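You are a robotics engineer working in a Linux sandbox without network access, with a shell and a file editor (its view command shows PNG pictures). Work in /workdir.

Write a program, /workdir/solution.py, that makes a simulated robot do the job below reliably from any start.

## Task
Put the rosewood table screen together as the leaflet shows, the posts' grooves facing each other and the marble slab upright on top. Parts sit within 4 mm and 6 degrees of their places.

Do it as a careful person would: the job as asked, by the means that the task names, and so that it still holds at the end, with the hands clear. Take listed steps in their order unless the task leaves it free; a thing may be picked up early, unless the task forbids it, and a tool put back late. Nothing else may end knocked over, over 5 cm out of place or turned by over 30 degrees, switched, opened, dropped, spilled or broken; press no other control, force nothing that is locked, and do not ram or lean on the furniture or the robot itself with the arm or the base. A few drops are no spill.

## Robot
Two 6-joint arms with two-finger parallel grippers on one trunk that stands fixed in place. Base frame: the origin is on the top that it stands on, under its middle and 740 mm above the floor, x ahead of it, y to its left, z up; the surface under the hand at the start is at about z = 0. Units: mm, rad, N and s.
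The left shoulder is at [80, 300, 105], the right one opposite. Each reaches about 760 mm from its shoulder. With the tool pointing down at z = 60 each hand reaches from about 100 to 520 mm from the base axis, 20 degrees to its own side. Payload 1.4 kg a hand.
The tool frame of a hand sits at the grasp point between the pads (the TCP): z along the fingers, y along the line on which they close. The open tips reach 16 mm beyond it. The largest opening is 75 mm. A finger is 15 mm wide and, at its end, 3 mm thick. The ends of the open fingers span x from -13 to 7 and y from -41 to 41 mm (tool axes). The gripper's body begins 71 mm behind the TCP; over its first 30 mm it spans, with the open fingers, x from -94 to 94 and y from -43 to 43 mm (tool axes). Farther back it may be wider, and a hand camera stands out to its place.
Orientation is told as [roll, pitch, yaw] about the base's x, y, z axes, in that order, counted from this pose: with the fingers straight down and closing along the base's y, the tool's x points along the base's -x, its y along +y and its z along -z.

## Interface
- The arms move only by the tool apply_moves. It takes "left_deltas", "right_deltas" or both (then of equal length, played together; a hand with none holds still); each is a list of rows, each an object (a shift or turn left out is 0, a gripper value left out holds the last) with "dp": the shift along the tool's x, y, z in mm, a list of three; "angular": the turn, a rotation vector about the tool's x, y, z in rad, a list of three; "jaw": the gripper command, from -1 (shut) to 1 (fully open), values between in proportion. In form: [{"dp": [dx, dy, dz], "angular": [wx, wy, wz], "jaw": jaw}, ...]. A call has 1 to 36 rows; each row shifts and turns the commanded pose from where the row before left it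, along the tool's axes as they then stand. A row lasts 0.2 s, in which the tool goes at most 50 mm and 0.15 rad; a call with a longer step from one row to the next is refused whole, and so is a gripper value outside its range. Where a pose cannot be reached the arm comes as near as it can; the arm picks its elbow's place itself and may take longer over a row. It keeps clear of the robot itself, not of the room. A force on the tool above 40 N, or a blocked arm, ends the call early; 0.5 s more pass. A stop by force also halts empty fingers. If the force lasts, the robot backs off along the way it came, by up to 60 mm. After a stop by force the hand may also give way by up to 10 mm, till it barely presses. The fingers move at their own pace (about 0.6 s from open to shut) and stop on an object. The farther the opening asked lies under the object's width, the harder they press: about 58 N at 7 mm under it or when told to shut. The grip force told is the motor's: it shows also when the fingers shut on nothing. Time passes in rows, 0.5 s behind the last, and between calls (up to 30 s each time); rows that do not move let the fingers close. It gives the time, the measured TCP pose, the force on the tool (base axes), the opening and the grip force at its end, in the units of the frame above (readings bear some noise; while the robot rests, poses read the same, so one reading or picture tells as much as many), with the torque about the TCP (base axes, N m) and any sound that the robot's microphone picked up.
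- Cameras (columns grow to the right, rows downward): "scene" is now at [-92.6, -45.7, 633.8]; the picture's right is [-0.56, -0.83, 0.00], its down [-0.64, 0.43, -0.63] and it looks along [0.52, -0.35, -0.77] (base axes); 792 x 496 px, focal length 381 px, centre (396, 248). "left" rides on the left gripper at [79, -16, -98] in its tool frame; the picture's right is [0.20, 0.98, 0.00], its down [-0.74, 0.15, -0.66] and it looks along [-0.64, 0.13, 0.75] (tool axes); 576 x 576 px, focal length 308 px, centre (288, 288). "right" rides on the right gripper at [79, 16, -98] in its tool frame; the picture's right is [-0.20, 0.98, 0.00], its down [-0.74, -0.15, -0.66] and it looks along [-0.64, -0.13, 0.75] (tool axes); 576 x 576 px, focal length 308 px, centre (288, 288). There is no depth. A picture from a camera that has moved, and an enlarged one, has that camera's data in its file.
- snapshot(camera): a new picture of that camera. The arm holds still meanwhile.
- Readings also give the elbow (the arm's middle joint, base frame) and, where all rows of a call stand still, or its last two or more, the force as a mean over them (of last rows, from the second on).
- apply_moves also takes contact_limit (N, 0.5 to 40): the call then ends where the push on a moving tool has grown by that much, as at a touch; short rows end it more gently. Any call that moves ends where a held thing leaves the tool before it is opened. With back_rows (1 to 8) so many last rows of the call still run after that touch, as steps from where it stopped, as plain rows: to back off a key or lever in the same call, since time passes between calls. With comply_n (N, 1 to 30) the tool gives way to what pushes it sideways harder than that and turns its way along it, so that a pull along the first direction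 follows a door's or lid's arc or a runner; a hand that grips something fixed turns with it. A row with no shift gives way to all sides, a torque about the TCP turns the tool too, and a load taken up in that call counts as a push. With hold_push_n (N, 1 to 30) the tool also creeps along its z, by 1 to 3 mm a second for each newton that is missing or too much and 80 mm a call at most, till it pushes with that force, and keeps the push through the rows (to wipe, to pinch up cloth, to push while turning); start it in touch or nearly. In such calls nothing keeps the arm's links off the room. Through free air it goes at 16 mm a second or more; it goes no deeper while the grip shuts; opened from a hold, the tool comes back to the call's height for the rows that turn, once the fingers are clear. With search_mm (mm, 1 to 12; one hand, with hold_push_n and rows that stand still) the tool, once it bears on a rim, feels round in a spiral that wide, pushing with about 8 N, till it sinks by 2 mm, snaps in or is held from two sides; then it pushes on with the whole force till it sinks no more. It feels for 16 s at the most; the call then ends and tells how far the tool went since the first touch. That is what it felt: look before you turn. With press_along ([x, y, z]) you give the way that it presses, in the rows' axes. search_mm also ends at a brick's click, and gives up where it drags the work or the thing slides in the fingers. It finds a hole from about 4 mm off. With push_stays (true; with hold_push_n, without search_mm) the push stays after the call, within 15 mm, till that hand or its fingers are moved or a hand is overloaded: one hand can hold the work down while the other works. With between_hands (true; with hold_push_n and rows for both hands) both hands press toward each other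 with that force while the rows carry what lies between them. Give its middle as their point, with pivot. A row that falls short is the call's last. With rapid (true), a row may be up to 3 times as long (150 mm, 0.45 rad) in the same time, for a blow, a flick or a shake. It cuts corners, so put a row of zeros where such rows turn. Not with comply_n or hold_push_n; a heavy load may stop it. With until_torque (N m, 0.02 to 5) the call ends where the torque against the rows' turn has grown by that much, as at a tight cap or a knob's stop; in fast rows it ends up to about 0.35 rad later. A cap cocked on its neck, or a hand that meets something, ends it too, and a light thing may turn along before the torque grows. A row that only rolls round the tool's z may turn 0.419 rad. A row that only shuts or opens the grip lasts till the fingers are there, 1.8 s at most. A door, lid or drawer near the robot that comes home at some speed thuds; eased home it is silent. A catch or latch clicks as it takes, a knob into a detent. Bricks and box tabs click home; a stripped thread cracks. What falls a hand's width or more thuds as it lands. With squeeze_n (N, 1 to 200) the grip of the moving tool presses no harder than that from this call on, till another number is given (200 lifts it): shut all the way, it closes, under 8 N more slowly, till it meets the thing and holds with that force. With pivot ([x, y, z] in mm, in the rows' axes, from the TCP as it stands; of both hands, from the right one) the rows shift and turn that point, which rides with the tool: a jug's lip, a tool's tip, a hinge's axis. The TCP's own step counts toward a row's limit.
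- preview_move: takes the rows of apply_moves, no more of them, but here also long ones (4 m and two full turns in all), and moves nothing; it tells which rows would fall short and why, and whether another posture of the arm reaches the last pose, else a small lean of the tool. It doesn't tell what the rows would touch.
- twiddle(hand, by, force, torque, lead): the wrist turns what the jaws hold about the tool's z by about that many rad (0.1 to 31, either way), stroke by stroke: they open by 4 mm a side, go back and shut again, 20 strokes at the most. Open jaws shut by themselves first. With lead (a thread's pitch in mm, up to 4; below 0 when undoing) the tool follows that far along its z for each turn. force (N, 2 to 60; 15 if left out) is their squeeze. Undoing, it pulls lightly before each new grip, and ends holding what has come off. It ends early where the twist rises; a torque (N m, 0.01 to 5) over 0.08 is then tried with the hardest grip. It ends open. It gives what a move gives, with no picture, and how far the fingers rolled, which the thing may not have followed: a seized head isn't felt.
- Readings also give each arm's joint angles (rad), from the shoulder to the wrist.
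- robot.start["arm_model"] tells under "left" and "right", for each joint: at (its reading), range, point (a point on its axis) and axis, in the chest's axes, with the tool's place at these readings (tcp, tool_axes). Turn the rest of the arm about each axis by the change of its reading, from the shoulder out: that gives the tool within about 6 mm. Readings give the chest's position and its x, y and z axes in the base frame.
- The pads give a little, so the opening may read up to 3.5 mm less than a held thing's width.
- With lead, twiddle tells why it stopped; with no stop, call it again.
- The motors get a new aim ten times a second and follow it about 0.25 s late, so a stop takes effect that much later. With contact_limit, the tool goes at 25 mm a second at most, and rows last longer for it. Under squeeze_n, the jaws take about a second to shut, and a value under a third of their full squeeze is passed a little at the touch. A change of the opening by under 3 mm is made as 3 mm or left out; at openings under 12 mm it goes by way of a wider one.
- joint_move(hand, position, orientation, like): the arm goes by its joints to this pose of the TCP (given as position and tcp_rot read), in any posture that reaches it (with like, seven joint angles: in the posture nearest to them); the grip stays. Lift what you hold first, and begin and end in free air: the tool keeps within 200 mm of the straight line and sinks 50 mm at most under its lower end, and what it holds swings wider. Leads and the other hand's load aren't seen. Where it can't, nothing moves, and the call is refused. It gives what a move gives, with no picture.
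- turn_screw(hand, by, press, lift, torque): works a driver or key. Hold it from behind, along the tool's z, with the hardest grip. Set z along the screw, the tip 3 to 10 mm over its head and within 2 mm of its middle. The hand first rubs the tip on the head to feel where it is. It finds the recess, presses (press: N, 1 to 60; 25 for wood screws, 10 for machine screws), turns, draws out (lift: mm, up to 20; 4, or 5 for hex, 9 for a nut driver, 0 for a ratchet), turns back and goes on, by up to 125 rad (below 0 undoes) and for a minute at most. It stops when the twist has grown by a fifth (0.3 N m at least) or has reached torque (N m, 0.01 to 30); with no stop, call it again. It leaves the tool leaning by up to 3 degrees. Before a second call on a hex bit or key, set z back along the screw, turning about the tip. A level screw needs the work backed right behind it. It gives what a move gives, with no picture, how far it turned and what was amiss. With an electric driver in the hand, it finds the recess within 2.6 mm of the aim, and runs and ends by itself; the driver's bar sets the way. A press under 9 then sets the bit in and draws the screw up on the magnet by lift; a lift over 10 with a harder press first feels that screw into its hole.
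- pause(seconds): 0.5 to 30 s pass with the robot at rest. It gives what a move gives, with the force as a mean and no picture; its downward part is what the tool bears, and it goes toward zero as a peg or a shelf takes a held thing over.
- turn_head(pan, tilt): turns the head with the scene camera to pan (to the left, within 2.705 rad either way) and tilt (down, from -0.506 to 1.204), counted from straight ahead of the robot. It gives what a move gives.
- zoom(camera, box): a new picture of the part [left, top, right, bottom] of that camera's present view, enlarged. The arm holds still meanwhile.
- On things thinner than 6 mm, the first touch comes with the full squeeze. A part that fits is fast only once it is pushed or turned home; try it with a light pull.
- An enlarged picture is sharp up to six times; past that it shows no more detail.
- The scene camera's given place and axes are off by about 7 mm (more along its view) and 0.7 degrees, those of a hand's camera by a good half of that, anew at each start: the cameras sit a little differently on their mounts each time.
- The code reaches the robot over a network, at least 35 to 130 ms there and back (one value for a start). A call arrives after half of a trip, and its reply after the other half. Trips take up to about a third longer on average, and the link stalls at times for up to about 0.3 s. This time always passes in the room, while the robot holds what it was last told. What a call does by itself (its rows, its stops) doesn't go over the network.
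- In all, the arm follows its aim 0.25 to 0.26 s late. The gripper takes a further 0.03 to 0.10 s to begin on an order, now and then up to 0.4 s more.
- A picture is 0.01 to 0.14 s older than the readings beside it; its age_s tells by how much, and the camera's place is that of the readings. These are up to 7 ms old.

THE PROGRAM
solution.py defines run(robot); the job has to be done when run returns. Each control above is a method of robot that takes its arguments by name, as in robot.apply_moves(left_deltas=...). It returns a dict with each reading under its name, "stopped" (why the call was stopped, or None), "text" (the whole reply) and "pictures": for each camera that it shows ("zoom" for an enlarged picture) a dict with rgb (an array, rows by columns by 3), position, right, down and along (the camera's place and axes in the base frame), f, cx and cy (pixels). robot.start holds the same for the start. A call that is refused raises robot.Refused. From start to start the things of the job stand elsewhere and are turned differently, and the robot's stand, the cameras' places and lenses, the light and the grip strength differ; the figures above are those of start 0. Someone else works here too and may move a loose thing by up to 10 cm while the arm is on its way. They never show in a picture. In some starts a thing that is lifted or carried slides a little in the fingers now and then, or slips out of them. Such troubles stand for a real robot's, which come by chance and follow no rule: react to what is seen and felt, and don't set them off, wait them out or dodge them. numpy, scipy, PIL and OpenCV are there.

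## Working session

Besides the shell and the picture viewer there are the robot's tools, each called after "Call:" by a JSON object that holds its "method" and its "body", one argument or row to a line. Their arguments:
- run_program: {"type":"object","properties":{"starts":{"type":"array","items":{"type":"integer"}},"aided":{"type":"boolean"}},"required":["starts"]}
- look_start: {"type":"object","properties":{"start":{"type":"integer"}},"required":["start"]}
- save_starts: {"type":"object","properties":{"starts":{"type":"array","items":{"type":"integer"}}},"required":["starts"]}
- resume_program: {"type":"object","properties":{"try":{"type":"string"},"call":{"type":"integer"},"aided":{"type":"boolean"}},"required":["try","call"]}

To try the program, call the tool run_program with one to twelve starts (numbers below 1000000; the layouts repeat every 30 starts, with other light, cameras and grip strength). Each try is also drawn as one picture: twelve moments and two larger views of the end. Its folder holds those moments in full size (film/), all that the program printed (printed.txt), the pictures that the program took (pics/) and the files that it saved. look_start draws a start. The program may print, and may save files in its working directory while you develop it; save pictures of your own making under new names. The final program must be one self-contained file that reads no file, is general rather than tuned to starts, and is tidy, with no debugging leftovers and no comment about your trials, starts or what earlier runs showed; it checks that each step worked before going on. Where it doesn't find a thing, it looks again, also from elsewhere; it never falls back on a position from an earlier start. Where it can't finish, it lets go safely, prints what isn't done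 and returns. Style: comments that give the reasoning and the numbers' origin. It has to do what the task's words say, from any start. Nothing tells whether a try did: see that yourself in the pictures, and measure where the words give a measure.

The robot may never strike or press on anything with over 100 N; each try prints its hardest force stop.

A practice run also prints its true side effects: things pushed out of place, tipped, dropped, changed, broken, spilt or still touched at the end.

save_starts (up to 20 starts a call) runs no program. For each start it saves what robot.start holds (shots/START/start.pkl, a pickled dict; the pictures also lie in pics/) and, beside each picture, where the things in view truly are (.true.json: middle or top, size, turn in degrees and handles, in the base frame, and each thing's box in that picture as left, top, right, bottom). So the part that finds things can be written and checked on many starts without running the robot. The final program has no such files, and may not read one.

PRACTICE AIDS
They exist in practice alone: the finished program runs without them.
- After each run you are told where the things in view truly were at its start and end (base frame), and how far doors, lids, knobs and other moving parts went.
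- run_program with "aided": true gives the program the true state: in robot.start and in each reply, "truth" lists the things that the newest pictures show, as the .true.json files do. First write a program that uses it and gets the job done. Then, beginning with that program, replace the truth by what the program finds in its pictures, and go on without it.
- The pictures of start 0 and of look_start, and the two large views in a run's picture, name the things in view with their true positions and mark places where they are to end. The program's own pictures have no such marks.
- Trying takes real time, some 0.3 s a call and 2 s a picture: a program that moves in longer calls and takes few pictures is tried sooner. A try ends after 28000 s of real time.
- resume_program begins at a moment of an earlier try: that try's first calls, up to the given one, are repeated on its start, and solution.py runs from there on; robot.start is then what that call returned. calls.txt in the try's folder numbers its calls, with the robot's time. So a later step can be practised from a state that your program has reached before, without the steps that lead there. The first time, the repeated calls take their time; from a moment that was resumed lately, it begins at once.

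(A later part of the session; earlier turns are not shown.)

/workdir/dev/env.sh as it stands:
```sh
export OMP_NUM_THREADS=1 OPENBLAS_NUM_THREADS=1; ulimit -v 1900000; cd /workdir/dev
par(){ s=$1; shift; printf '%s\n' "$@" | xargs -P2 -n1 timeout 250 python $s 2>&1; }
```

View /workdir/runs/022_start2/film.png

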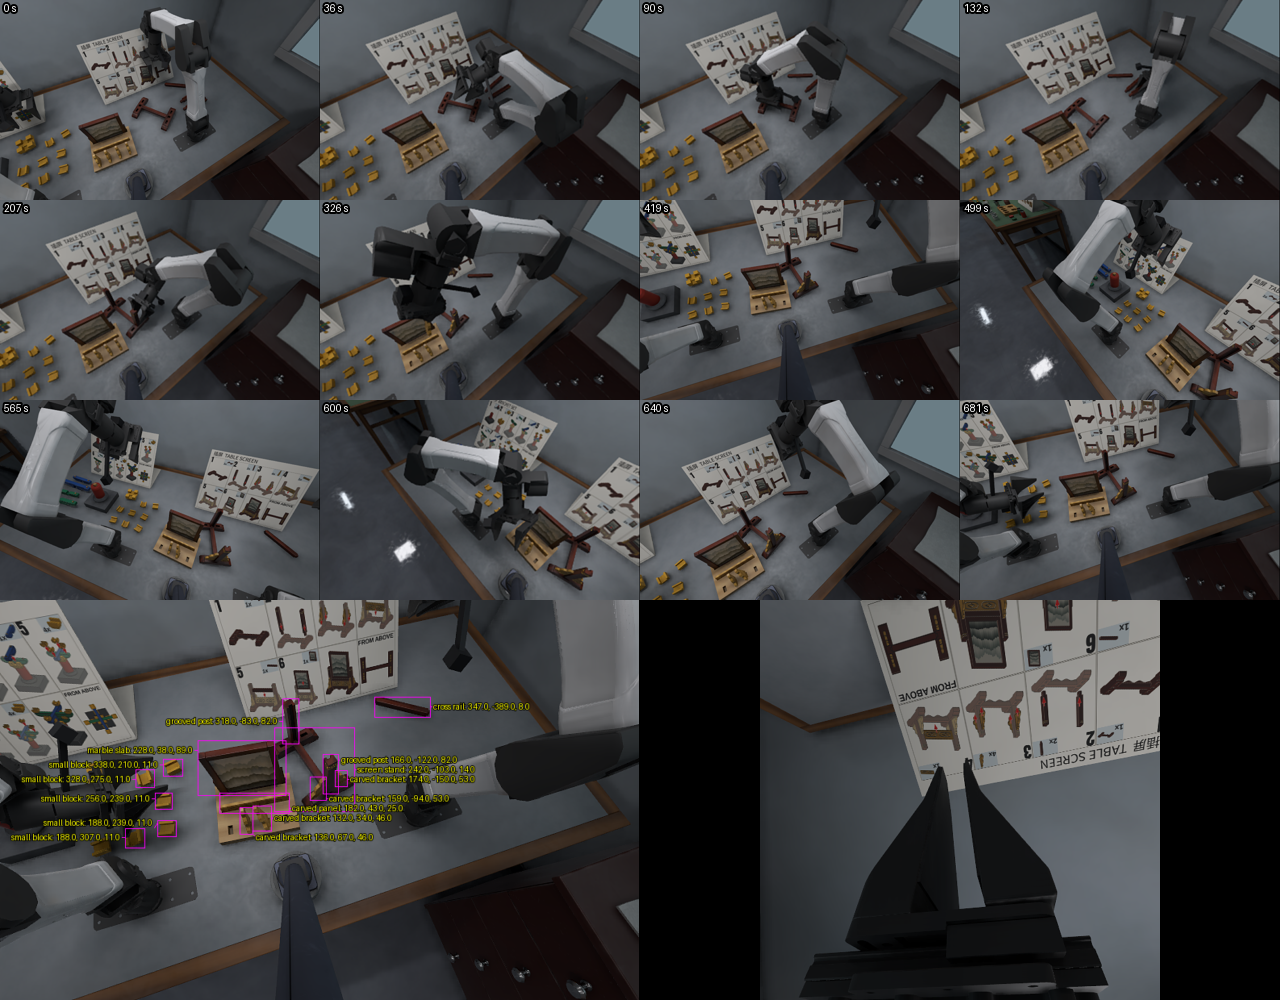

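```bash
cd /workdir; cat src/i_eyes.py
```

```text
# ---------------------------------------------------------------------------------------------
# Looking
# ---------------------------------------------------------------------------------------------

# Share of a model's edges that a fit finds: 0.4 to 0.85 if it is true, by the light; at most 0.33
# after a wide search in a wrong place, and under 0.2 on the bare table.
FOUND, STILL_THERE = 0.45, 0.27
LIKELY = {'leaflet': 0.15, 'post': 0.62, 'rail': 0.62}    # colour scores worth a closer look; else 0.5
HEAD_TILT = 0.887      # shows the table from the robot's foot to the leaflet
THINGS = ('holder', 'leaflet1', 'leaflet2', 'stand', 'post1', 'post2', 'rail', *SLOTS)


def node_of(camera):
    return f'{camera} camera'


def verdict(fit):
    """Whether a thing is there by this fit: True, False, or None if too little of it shows."""
    if fit is None or fit.shown < 0.12 and fit.support < 0.6:
        return None
    return True if fit.support > STILL_THERE else False if fit.shown > 0.3 else None


class Eyes:
    def __init__(self, robot, belief, arms):
        self.robot, self.belief, self.arms = robot, belief, arms
        self.lenses = {camera: View(node_of(camera), picture) for camera, picture in robot.start['pictures'].items()}
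        self.mounts = {}
        self.contents = {'holder': SLOTS}    # what stands in the things that are yet to be found
        # The mounts are off by some 7 mm and 0.7 degrees, the hands' by half of that; most along the view.
        belief.put('head', None, camera_pose(robot.start['pictures']['scene']), spread(0.3, 0.03))
        belief.put(node_of('scene'), 'head', np.eye(4), spread([4, 4, 8], 0.5))

    def mount(self, side):
        """Learn where a resting hand's camera is said to sit."""
        picture = self.robot.snapshot(camera=side)['pictures'][side]
        self.mounts[side] = inverse(NOMINAL[side].tool(self.belief.joints[side])) @ camera_pose(picture)
        self.belief.put(node_of(side), side, self.mounts[side], spread([2.5, 2.5, 5], 0.3))

    def view(self, camera, window=None):
        if window is None:
            picture = self.robot.snapshot(camera=camera)['pictures'][camera]
        else:
            picture = self.robot.zoom(camera=camera, box=window)['pictures']['zoom']
        if camera in SIDES:
            joints = NOMINAL[camera].joints(camera_pose(picture) @ inverse(self.mounts[camera]))
            if np.isfinite(joints).all():
                self.arms[camera].note_joints(joints, self.belief.opening[camera])
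        return View(node_of(camera), picture)

    def turn_head(self, pan, tilt=HEAD_TILT):
        self.robot.turn_head(pan=float(pan), tilt=float(tilt))
        picture = self.robot.snapshot(camera='scene')['pictures']['scene']
        self.belief.put('head', None, camera_pose(picture), spread(0.3, 0.03))
        return View(node_of('scene'), picture)

    def close_up(self, camera, points, margin):
        """An enlarged view of these points of the base frame, with some mm round them."""
        lens = self.lenses[camera]
        seen = apply(inverse(self.belief.pose(lens.camera)), points)
        if camera == 'scene' and not lens.covers(seen, 25).all():
            x, y, z = points.mean(0) - self.belief.pose('head')[:3, 3]
            self.turn_head(np.arctan2(y, x), min(np.arctan2(-z, np.hypot(x, y)), 1.2))
            seen = apply(inverse(self.belief.pose(lens.camera)), points)
        pixels, border = lens.project(seen), margin * lens.focal / np.maximum(seen[:, 2:], 50)
        low, high = np.clip([(pixels - border).min(0), (pixels + border).max(0)], 0, lens.size)
        share = max(((high - low) / lens.size).max(), 1 / 5)
        if share > 0.9:
            return self.view(camera)
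        low = np.clip((low + high - share * lens.size) / 2, 0, (1 - share) * lens.size)
        return self.view(camera, np.r_[low, low + share * lens.size].round().tolist())

    def corners(self, names):
        return np.vstack([apply(self.belief.pose(name), shape_of(name).corners) for name in names])

    def freedom(self, name):
        """Covariance of how a thing may have moved, when it has."""
        parent, pose = self.belief.parent[name], self.belief.local[name]
        if parent in SIDES:
            between_pads = adjoint(inverse(pose))
            return between_pads @ spread([5, 0.4, 5], np.array([0.8, 7, 0.8])) @ between_pads.T
        return on_table(name, pose, 10, 6) if parent is None else spread([0.6, 0.6, 4], 1.5)

    def around(self, eye):
        """The bodies other than the camera's own housing."""
        return [(owner, body, pose) for owner, body, pose in self.belief.bodies()
                if not body.holds(apply(inverse(pose), eye[None, :3, 3]), 3.0)[0]]

    def model(self, view, name):
        """The thing with all that stands in it, and whatever may hide them in this view."""
        belief, family = self.belief, self.belief.family(name)
        members = [(shape_of(member), np.eye(4) if member == name else belief.local[member]) for member in family]
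        eye = belief.pose(view.camera)
        others = [(body, inverse(eye) @ pose, 8.0 if owner in SIDES and node_of(owner) != view.camera else 1.0)
                  for owner, body, pose in self.around(eye) if owner not in family]
        return members, others

    def fit(self, view, name, slack_cov=0.0):
        members, others = self.model(view, name)
        expected = self.belief.relative(view.camera, name)[0]
        return fit_model(view, members, expected, self.belief.doubt(view.camera, name) + slack_cov, others)

    def recognise(self, view, name):
        """Correct the belief by this view of a thing.  True, False, or None if too little shows."""
        freedom = self.freedom(name)
        self.belief.loosen(name, 0.04 ** 2 * freedom)
        fit, moved = self.fit(view, name), self.fit(view, name, freedom)
        if fit and moved and moved.shown > 0.12 and moved.support > max(fit.support + 0.06, FOUND):
            self.belief.loosen(name, freedom)
            fit = moved
        if verdict(fit):
            self.belief.observe(view.camera, name, fit.pose, fit.information)
        return verdict(fit)

    def view_of(self, camera, names):
        doubt = max(np.sqrt(self.belief.doubt(node_of(camera), name).diagonal()[:3].max()) for name in names)
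        points = self.corners([member for name in names for member in self.belief.family(name)])
        return self.close_up(camera, points, 14 + 2.5 * doubt)

    def look(self, camera, names):
        """Look at the things in one picture; tells for each whether it was there."""
        view = self.view_of(camera, names)
        return {name: self.recognise(view, name) for name in names}

    def has_risen(self, name):
        """Whether a thing that should lie on the table has been pulled up."""
        view = self.close_up('scene', self.corners([name]), 40)
        down, up = self.fit(view, name), self.fit(view, name, spread([1.5, 1.5, 15], np.array([3, 3, 1])))
        return bool(down and up and up.support > down.support + 0.06
                    and (self.belief.pose(view.camera) @ up.pose)[2, 3] > 7)

    def forget(self, name):
        self.contents[name] = {member: self.belief.local[member] for member in self.belief.family(name)[1:]}
        self.belief.drop(name)

    def on_table(self):
        return [name for name in self.belief.things() if self.belief.parent[name] is None and kind_of(name) != 'leaflet']

    def review(self):
        """Look again at all that is known, and forget what has gone."""
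        for name in self.on_table():
            view = self.view_of('scene', [name])
            if self.recognise(view, name) is False:
                self.forget(name)
                continue
            # Parts that stand in it are partly hidden: good enough to count them, not to measure them.
            for member in self.belief.family(name)[1:]:
                if verdict(self.fit(view, member)) is False and self.recognise(view, member) is False:
                    self.forget(member)

    def missing(self, kind=None):
        """The things to be looked for; what stands in a missing thing will be found with it."""
        elsewhere = [member for name, members in self.contents.items() if name not in self.belief.parent
                     for member in members]
        return [name for name in THINGS if kind in (None, kind_of(name))
                and name not in self.belief.parent and name not in elsewhere]

    def lacking(self):
        """A leaflet is only an obstacle, and one that the head cannot see is out of the way."""
        return [name for name in self.missing() if kind_of(name) != 'leaflet']

    def suppose(self, name, parent, pose):
        self.belief.put(name, parent, pose, spread(0.1, 0.1))
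        self.belief.loosen(name, self.freedom(name))
        for member, place in self.contents.get(name, {}).items():
            self.belief.put(member, name, place, spread([0.7, 0.7, 0.3], 0.8))

    def identify(self, camera, guesses):
        """Enlarge the place of these guesses (kind, parent, pose) and take the one that fits best."""
        points = [apply(self.belief.pose(parent) @ pose, SHAPES[kind].corners) for kind, parent, pose in guesses]
        view, trials = self.close_up(camera, np.vstack(points), 30), []
        for kind, parent, pose in guesses:
            for name in self.missing(kind)[:1]:
                self.suppose(name, parent, pose)
                fit = self.fit(view, name)
                if fit and fit.shown > 0.35 and fit.support > FOUND:
                    trials.append((fit, name, parent, pose))
                self.belief.drop(name)
        if trials:
            fit, name, *place = max(trials, key=lambda trial: trial[0].support)
            self.suppose(name, *place)
            self.belief.observe(view.camera, name, fit.pose, fit.information)

    def try_usual_places(self, camera):
        """A lost part may well be in its slot or in its seat."""
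        for parent, places in (('holder', SLOTS), ('stand', SEATS)):
            for seat, pose in places.items():
                kind = kind_of(seat)
                taken = any(gap(pose, self.belief.local[name])[0] < 10 for name in self.belief.family(parent)[1:])
                if parent in self.belief.parent and self.missing(kind) and not taken:
                    poses = pose @ turn(Z, np.arange(4 if kind == 'post' else 1) * 90 * DEG)
                    self.identify(camera, [(kind, parent, turned) for turned in poses])

    def survey(self):
        """Search the whole table with the head's camera."""
        if not self.lacking():
            return
        shots = [(self.turn_head(pan), self.belief.pose('head')) for pan in (0.35, -0.7)]
        for kind in dict.fromkeys(map(kind_of, THINGS)):
            for view, head in shots:
                self.comb('scene', view, head @ self.belief.local[view.camera], kind)
        self.try_usual_places('scene')

    def glance(self, side):
        """Take in all that a hand's camera sees."""
        view = self.view(side)
        for name in self.on_table():
            self.recognise(view, name)
        for kind in dict.fromkeys(map(kind_of, self.lacking())):
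            self.comb(side, view, self.belief.pose(view.camera), kind)

    def in_sight(self, side, q, points):
        """For each posture, which points the hand's camera would see well."""
        cameras = self.belief.linkage(side).tool(q) @ self.mounts[side]
        rays = points - cameras[:, None, :3, 3]
        seen, distance = rays @ cameras[:, :3, :3], np.linalg.norm(rays, axis=2)
        # The fingers cover the lower half of the picture.
        return (self.lenses[side].covers(seen, 110) & (seen[..., 1] < 0)
                & (distance < 420) & (rays[..., 2] < -0.55 * distance))

    def hidden(self, points):
        """Which of the points the head's camera cannot see."""
        eye = self.belief.pose(node_of('scene'))[:3, 3]
        hidden = np.zeros(len(points), bool)
        for _, body, pose in self.belief.bodies():
            hidden |= body.hides(apply(inverse(pose), eye[None])[0], apply(inverse(pose), points), 5.0)
            hidden &= ~body.holds(apply(inverse(pose), points), 5.0)
        return hidden

    def comb(self, camera, view, eye, kind):
        """Try the likeliest places for a missing kind of thing in one view."""
        if not self.missing(kind):
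            return
        covered = silhouettes(view, eye, [piece[1:] for piece in self.around(eye)], 1)
        found = [place for rest in RESTS.get(kind, ()) for place in search(view, eye, covered, kind, rest)]
        tried = []
        for score, pose in sorted(found, key=lambda place: -place[0]):
            if not self.missing(kind) or len(tried) > 2 or score < LIKELY.get(kind, 0.5):
                break
            centre = (pose @ [*SHAPES[kind].centre, 1])[None, :3]
            taken = any(shape_of(name).holds(apply(inverse(at), centre), 12.0)[0]
                        for name, at in self.belief.scene().items())
            if not taken and all(np.linalg.norm(centre - other) > 15 for other in tried):
                tried.append(centre)
                self.identify(camera, [(other, None, guess) for other, guess in look_alikes(kind, pose)])


def look_alikes(kind, pose):
    """Kinds and poses that show much the same patch of colour."""
    centre = shift(*(pose @ [*SHAPES[kind].centre, 1])[:2])
    about = centre @ HALF_TURN @ inverse(centre)
    if kind in ('holder', 'stand'):
        return [(kind, pose), (kind, about @ pose)]
    if kind not in ('post', 'rail'):
        return [(kind, pose)]
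    length = pose[:3, Z if kind == 'post' else X]
    lying = centre @ turn(Z, np.arctan2(length[1], length[0]))
    return [('rail', lying @ rest) for rest in RESTS['rail']] + [
        ('post', lying @ end @ rest) for rest in RESTS['post'] for end in BOTH_WAYS]
```

```bash
cd /workdir/dev; . ./env.sh; cat ../src/f_grasps.py; cat ../src/b_parts.py
```

```text
# ---------------------------------------------------------------------------------------------
# Ways to hold each part
# ---------------------------------------------------------------------------------------------

Grasp = namedtuple('Grasp', 'pose width opening cost')    # the tool's pose in the part's frame
TIP_HALF = 9.5         # half the width of a fingertip
TIP_CLEAR = 3.3        # left between a fingertip and what the part lies on


def grasp_at(tip, azimuth, tilt, width, cost=0.0, roll=0):
    """Grasp with the middle of the fingertips at this point of the part."""
    # The thin parts stand close together in the holder, so the fingers open less for them.
    opening = width + (12 if width < 10 else 16)
    return Grasp(shift(*tip) @ leaning(azimuth, tilt, roll) @ shift(3.5, 0, -17), width, opening, cost)


def tip_height(floor, tilt):
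    return floor + TIP_CLEAR + TIP_HALF * abs(np.sin(tilt * DEG))


def post_grasps():
    grasps = []
    for azimuth in (0, 90, 180, 270):
        half, width = (9, 20) if azimuth % 180 == 0 else (10, 18)
        # From the side: to raise a post that lies (the hand cannot be quite level over the
        # stand, hence the tilts below 90), or only to lay it down elsewhere.
        # The camera sees only up to 80 mm toward the tenon, and the mortise should be in view.
        sides = [(tilt, z, 0, max((z + 26) * np.sin(tilt * DEG) - 58, 0) / 4)
                 for tilt in (48, 55, 63, 72) for z in (34, 44, 55, 70)]
        sides += [(tilt, 55, roll, 1.0) for tilt in (90, 110) for roll in (0, 180)] + [(70, 55, 180, 1.0)]
        for tilt, z, roll, cost in sides:
            tip = turn(Z, azimuth * DEG)[:3, :3] @ [-tip_height(-half, 90 - tilt), 0, z]
            grasps.append(grasp_at(tip, azimuth, tilt, width, cost, roll))
        # From above: to turn a post that stands.
        for tilt in (12, 24, 36, 48):
            tip = turn(Z, azimuth * DEG)[:3, :3] @ [tilt / 5, 0, POST_LENGTH - 26]
            grasps.append(grasp_at(tip, azimuth, tilt, width, 0.5))
    return grasps


def bracket_grasps():
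    """The fingers have to stay off the post, which is 1 mm from the straight edge.

    Either their sloping back edge is toward it, with the hand tilted so that this edge is
    upright, or their straight front edge is, with the camera above the post.  Where the holder
    allows neither, an upright hand takes the bracket out and stands it on the table; in the
    tightest spots the hand fits only sideways, and pinches the tip across its width.
    """
    return ([grasp_at((x, 0, z), 0, tilt, 8, (8 - x) / 5)
             for tilt in (42, 48, 55) for x, z in ((8, 20), (8, 30), (3, 15))]
            + [grasp_at((4.5, 0, z), 180, tilt, 8, 0.5) for tilt in (-30, -20, -10, 0) for z in (20, 30)]
            + [grasp_at((7, 0, z), 0, tilt, 8) for tilt in (0, 12, 24, 34) for z in (20, 32)]
            + [grasp_at((12.2, 0, 47), azimuth, tilt, 11.5, 3.0) for azimuth in (90, 270) for tilt in (0, 15, 30)])


def bar_grasps(floor, width):
    """Panel and rail; held off the middle, the hand fits lower between the posts."""
    return [grasp_at((x, 0, tip_height(floor, tilt)), 0, tilt, width, abs(x) / 30)
            for tilt in (-15, 0, 8, 15, 22, 30, 40) for x in (-48, -36, -24, -12, 0)]


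def stand_grasps():
    """By the middle of the beam, which is over its centre of mass."""
    return [grasp_at((0, 0, tip_height(5, tilt)), 0, tilt, 17.6, abs(tilt) / 30) for tilt in (-15, 0, 20, 35)]


def from_both_ends(grasps):
    return grasps + [grasp._replace(pose=HALF_TURN @ grasp.pose) for grasp in grasps]


GRASPS = {'post': post_grasps(), 'bracket': bracket_grasps(),
          'panel': from_both_ends(bar_grasps(HOLDER_TOP - SLOTS['panel'][2, 3], 8)),
          'rail': from_both_ends(bar_grasps(0, 18)),
          # By the top of the frame, over its centre of mass; so high up the hand has to lean.
          'slab': from_both_ends([grasp_at((x, 0, SLAB_HEIGHT - 17), 0, tilt, 14, (12 - x) / 10)
                                  for x, tilt in ((12, 34), (12, 42), (12, 50), (12, 58), (-6, 70), (-10, 82))]),
          'stand': from_both_ends(stand_grasps())}
# With a post in it the stand is dragged by the end of a foot, or by the beam while there is room.
DRAG_GRASPS = GRASPS['stand'] + from_both_ends([grasp_at((x, -42, tip_height(1, tilt)), 90, tilt, 28, 2.0)
                                                for x in (-POST_X, POST_X) for tilt in (44, 52)])


# ---------------------------------------------------------------------------------------------
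# The kit.  All sizes were measured in enlarged pictures of the parts, to about 0.2 mm.
# ---------------------------------------------------------------------------------------------

FOOT_TOP = 27.6        # height of the stand's feet and beam
POST_X = 78.0          # centre mortises, from the middle of the stand
BRACKET_Y = 29.0       # outer mortises, from the middle of a foot
POST_LENGTH = 125.0    # above the shoulder
TENON_X = 73.5         # ends of panel, rail and slab, from their middle
GROOVE_X = 74.0        # floors of the grooves, from the middle of the stand
PANEL_HEIGHT = 38.4
RAIL_HEIGHT = 16.0
SLAB_HEIGHT = 165.0
HOLDER_TOP = 20.8
SLOT_DEPTH = 14.8
LEAFLET_TOP = (135.0, 265.0)    # its upper edge, behind and above the lower one


def stand_shape():
    """x along the beam, origin on the table."""
    width = (64.1, 92.0)
    end = prism([(47.8, 0), (63.3, 0), (63.3, 9), (60.9, 16.7), (47.8, 24)], X, width)
    foot = [box(width, (-47.8, 47.8), (3.9, FOOT_TOP))]
    foot += both([end, box(width, (34.5, 47.8), (0, 3.9))], Y)
    beam = box((-64.1, 64.1), (-8.8, 8.8), (14, FOOT_TOP))
    mortises = [box((-6.25, 6.25), (-6.25, 6.25), (9, FOOT_TOP)) + [POST_X, 0, 0]]
    mortises += both([box((-4.25, 4.25), (-9.25, 9.25), (13, FOOT_TOP)) + [POST_X, BRACKET_Y, 0]], Y)
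    return Shape(both(foot, X) + [beam], 'rosewood', holes=both(mortises, X))


def post_shape():
    """Upright, groove toward +x, origin at the shoulder above the square tenon."""
    length = (0, POST_LENGTH)
    return Shape([box((-9, 4), (-10, 10), length), *both([box((4, 9), (4.5, 10), length)], Y),
                  chamfered(6, 6, (-18, 0), below=(1.5, 2))], 'rosewood')


def bracket_shape():
    """Upright, straight edge toward +x, origin at the shoulder above the tenon."""
    carved = [(-16.5, 0), (-17.5, 7), (-13.5, 14.5), (-5.8, 20.5), (-5.5, 31), (-2, 40), (6, 45),
              (7, 55), (11.5, 62), (17.9, 62.7)]
    slices = [prism([low, high, (18, high[1]), (18, low[1])], Y, (-4, 4))
              for low, high in zip(carved, carved[1:])]
    return Shape(slices + [chamfered(9, 4, (-14, 0), below=(1.3, 2))], 'boxwood')


def panel_shape():
    """x along it, origin under its middle (as for the rail and the slab)."""
    return Shape([chamfered(TENON_X, 4, (0, PANEL_HEIGHT), (1.3, 2.5), (1.3, 2.5))], 'boxwood')


def rail_shape():
    section = [(y * side, z) for side in (-1, 1) for y, z in ((7.8, 0), (9, 1.2), (9, 14.8), (7.8, 16))]
    return Shape([prism(section, X, (-68.2, 68.2)),
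                  chamfered(TENON_X, 4, (0, RAIL_HEIGHT), (1.3, 2), (1.3, 2))], 'rosewood', rounded=[0])


def slab_shape():
    return Shape([box((-67.8, 67.8), (-7, 7), (0, SLAB_HEIGHT)),
                  chamfered(TENON_X, 4, (0, 70), below=(1.3, 2.5))], 'rosewood')


def holder_shape():
    """x from the brackets toward the slab, origin on the table under the panel."""
    return Shape([box((-71.7, 64.6), (-86, 86), (0, HOLDER_TOP))], 'boxwood')


def leaflet_shape():
    """An easel, y away from the reader, origin under the middle of its front edge."""
    ridge = [np.multiply(LEAFLET_TOP, k / 6) for k in range(7)] + [(193, 0)]
    slices = [np.unique(prism([a, b, (b[0], 0), (a[0], 0)], X, (-210, 210)), axis=0)
              for a, b in zip(ridge, ridge[1:])]
    return Shape(slices, 'paper', step=8.0)


SHAPES = {'stand': stand_shape(), 'post': post_shape(), 'bracket': bracket_shape(),
          'panel': panel_shape(), 'rail': rail_shape(), 'slab': slab_shape(),
          'holder': holder_shape(), 'leaflet': leaflet_shape()}


def kind_of(name):
    """Things and seats of one kind are told apart by a number: 'post1', 'post2'."""
    return name.rstrip('0123456789')


def shape_of(name):
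    return SHAPES[kind_of(name)]


# How things rest on the table, with the middle of their footprint over the origin.
RESTS = {'post': [shift(53.5, 0, 9) @ turn(Y, -90 * DEG)], 'bracket': [shift(z=14)],
         **{kind: [np.eye(4)] for kind in ('stand', 'rail', 'holder', 'leaflet')}}

# Where the parts stand in the holder as it is delivered.
SLOTS = {**{f'bracket{n + 1}': shift(-48, y, HOLDER_TOP) for n, y in enumerate((-60, -20, 20, 60))},
         'panel': shift(0, 0, 6) @ turn(Z, 90 * DEG), 'slab': shift(46.4, 0, 6) @ turn(Z, 90 * DEG)}

# Where they belong on the stand: grooves and straight edges face inward.
SEATS = {'post1': shift(POST_X, 0, FOOT_TOP) @ turn(Z, np.pi), 'post2': shift(-POST_X, 0, FOOT_TOP),
         **{f'bracket{n + 1}': shift(x * POST_X, y * BRACKET_Y, FOOT_TOP) @ turn(Z, -y * 90 * DEG)
            for n, (x, y) in enumerate(((1, 1), (-1, 1), (1, -1), (-1, -1)))},
         'panel': shift(z=FOOT_TOP), 'rail': shift(z=FOOT_TOP + PANEL_HEIGHT),
         'slab': shift(z=FOOT_TOP + PANEL_HEIGHT + RAIL_HEIGHT)}
BARS = ('panel', 'rail', 'slab')    # these slide down the posts' grooves
ORDER = ('post', 'bracket', *BARS)

# How far a part travels from the mouth of its mortise or grooves down to its seat.
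TRAVEL = {'post': 18.0, 'bracket': 14.0, 'panel': POST_LENGTH, 'rail': POST_LENGTH - PANEL_HEIGHT,
          'slab': POST_LENGTH - PANEL_HEIGHT - RAIL_HEIGHT}

# In N, from how far the arm sags under them.
WEIGHTS = {'stand': 2.5, 'post': 0.4, 'bracket': 0.1, 'panel': 0.4, 'rail': 0.4, 'slab': 3.0}

# Turns that leave a part as it was.
HALF_TURN = turn(Z, np.pi)
BOTH_WAYS = np.array([np.eye(4), HALF_TURN])
SYMMETRIES = {'post': BOTH_WAYS[:1], 'bracket': BOTH_WAYS[:1], 'panel': BOTH_WAYS, 'rail': BOTH_WAYS, 'slab': BOTH_WAYS}
```

```bash
cd /workdir/dev; . ./env.sh; ./lg 22_start6 40 95 | cut -c1-200
```

```text
[40] fit 14 c40 r holder True 0.95/0.96 sh0.06 f 308 [8. 6.5 7.9 0.3 -0.3 -0. ]
[40] fit 15 c40 r stand True 0.72/0.71 sh0.81 f 308 [0.2 -0. 0.8 -0. 0.2 -0.1]
[40] fit 16 c40 r rail True 0.66/0.68 sh0.18 f 308 [1.1 -1.4 0.7 -0.1 0. 0.4]
[40] fit 17 c40 r post1 True 0.77/0.78 sh0.55 f 308 [0.1 0.4 0.2 -0.2 0. -0. ]
[43] fit 18 c43 r holder True 0.74/0.74 sh0.61 f 308 [0.1 0.7 -0.2 0. 0.1 0.1]
[43] fit 19 c43 r stand True 0.56/0.57 sh0.21 f 308 [-0.4 0.2 -0.1 -0. -0. 0. ]
[43] fit 20 c43 r post1 True 0.72/0.72 sh0.41 f 308 [-0.1 0.5 -0.2 -0.1 -0. -0. ]
[43] fit 21 c43 r post2 True 0.67/0.65 sh0.12 f 308 [0. 0.3 0. -0.1 0. 0. ]
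[46] fit 22 c46 r holder True 0.59/0.59 sh0.71 f 308 [1.9 3. 2.4 0.5 -0.5 0.1]
[46] fit 23 c46 r stand True 0.79/0.79 sh0.49 f 308 [-0.3 -0.9 0.4 0.1 0.1 0.3]
[49] fit 24 c49 r holder True 0.60/0.59 sh0.58 f 308 [0.1 -1.9 0.6 -0.1 -0.1 -0.1]
[53] fit 25 c53 r holder True 0.63/0.63 sh0.45 f 308 [2.8 -1.2 0.7 0.1 -0.1 -0.6]
[53] fit 26 c53 r stand True 0.73/0.73 sh0.69 f 308 [-0.2 0.1 -0.1 0. -0. -0. ]
[53] ## c53 117s plan(15s) stand:r -> ([260.0, 80.0], 30) tilt 20 drop 0
[54] jaw 33.6 -> 33.7
[57] fit 27 c57 r stand True 0.69/0.69 sh0.64 f 348 [1.2 -0.1 0.3 -0. -0.1 0.2]
[58] line to [249.3 -330.7 48.5] miss [-1. 0.4 0. ] F [-0.3 1.1 1.8] w 33.7
[59] fit 28 c59 r stand True 0.66/0.65 sh0.62 f 308 [0.1 -1. 0.1 -0.1 0. -0. ]
[60] line to [249.7 -330.6 38.5] miss [-0.7 -0.1 -0.2] F [-0.8 -0.9 1. ] w 33.7
[60] settled [-0.7 -0.1 -0.2] rot [-0. 0. 0.1] F [-0.8 -0.9 1. ]
[61] line to [249.7 -330.6 26.5] miss [0.3 0.2 -0.5] F [-0.2 -0.1 0.8] w 33.7
[62] jaw 0.0 -> 17.8
[63] line to [249.4 -330.8 52.3] miss [1.5 -1.6 -0. ] F [0.3 -1. -2.1] w 17.8
[64] line to [249.4 -330.8 60.3] miss [2. -0.7 -0.1] F [0.3 0.2 -3.8] w 17.8
[65] fit 29 c65 r stand True 0.77/0.77 sh0.43 f 308 [-0.7 -0.4 0.1 -0.1 -0.1 -0.2]
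[69] fit 30 c69 r stand True 0.78/0.78 sh0.43 f 308 [-0. 0. 0. 0. -0. 0.]
[70] line to [252.4 75.7 55.1] miss [1.8 -2.9 -0.5] F [-0.7 -0.1 -1.3] w 17.8
[71] fit 31 c71 r stand True 0.79/0.79 sh0.43 f 308 [-0. 0. -0. 0. 0. 0.]
[72] line to [252.4 75.8 34.3] miss [-1.2 -8.2 -5.3] F [0.7 0.3 -0.3] w 17.8
[73] line to [252.4 75.8 34.3] miss [-3.6 1.1 -4.9] F [-0.2 -0.7 2.8] w 17.8
[74] line to [252.4 75.8 34.3] miss [-5.7 -1.8 -2.5] F [-0.4 -0.4 2.1] w 17.8
[75] line to [252.4 75.8 34.3] miss [-4.3 0.7 -2.8] F [-0.6 -2.2 2.7] w 17.8
[75] settled [-4.8 0.7 -3. ] rot [-0.5 0.8 -0.4] F [-0.6 -2.2 2.7]
[76] line to [252.4 75.8 23.8] miss [-3.2 -1.7 -7.4] F [1.6 1.7 7. ] w 17.8
[76] ## c76 The stand does not go home.
[77] line to [255.6 77.5 51.9] miss [4.8 6.9 10.3] F [-0.6 0.1 -3.3] w 17.8
[78] line to [255.6 77.5 59.9] miss [5.5 7.4 10.2] F [0. 0.2 -3.3] w 17.8
[79] fit 32 c79 r stand True 0.47/0.76 sh0.42 f 308 [1.3 -0.1 0.4 -0.3 -3.2 0.3]
[82] fit 33 c82 r stand True 0.80/0.80 sh0.42 f 308 [-0. 0. -0. 0. 0. 0.]
[83] line to [252.6 75.8 55.2] miss [-0.4 -1.7 -0.3] F [-0.1 -0.5 -0.5] w 17.8
[84] fit 34 c84 r stand True 0.78/0.78 sh0.42 f 308 [0. -0. -0. -0. 0. 0.]
[85] line to [252.6 75.8 34.4] miss [-8.7 -2.8 -13.8] F [0.2 0.2 4.7] w 17.8
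[86] line to [252.6 75.8 34.4] miss [-6.4 -2.3 -8.2] F [-0.3 -3.7 6.2] w 17.8
[87] line to [252.6 75.8 34.4] miss [7.1 -0.8 -6. ] F [-0.6 0.4 9. ] w 17.8
[88] line to [252.6 75.8 34.4] miss [6.9 -0.9 -5.9] F [-1.9 -0.7 11.2] w 17.8
[88] settled [7.4 -1.1 -5.8] rot [0.9 -0.8 0.4] F [-1.9 -0.7 11.2]
[89] line to [252.6 75.8 23.9] miss [6.1 -0.6 -15.5] F [-2. -0.4 18.1] w 17.8
[89] ## c89 The stand does not go home.
[90] line to [246.5 76.4 52.2] miss [4.7 1.8 10.4] F [-0.5 -0.6 -1.3] w 17.8
[91] line to [246.5 76.4 60.2] miss [5. 2.6 13.3] F [0. -3.1 -3.3] w 17.8
[92] fit 35 c92 r stand True 0.15/0.77 sh0.39 f 308 [4.1 -0.4 1.9 -1. -10.5 0.2]
[92] ## c92 Trouble: the right arm finds no free way.
[92] ## c92 Trouble: the stand can be put nowhere.
[93] line to [241.4 73.5 36.4] miss [-0.4 -1.4 -4.6] F [0.3 1.5 12.8] w 17.8
[94] jaw 29.8 -> 29.6
[95] line to [237.4 71.1 42.9] miss [7. 6.8 26.3] F [-1.7 -3.6 -1.2] w 29.6
```

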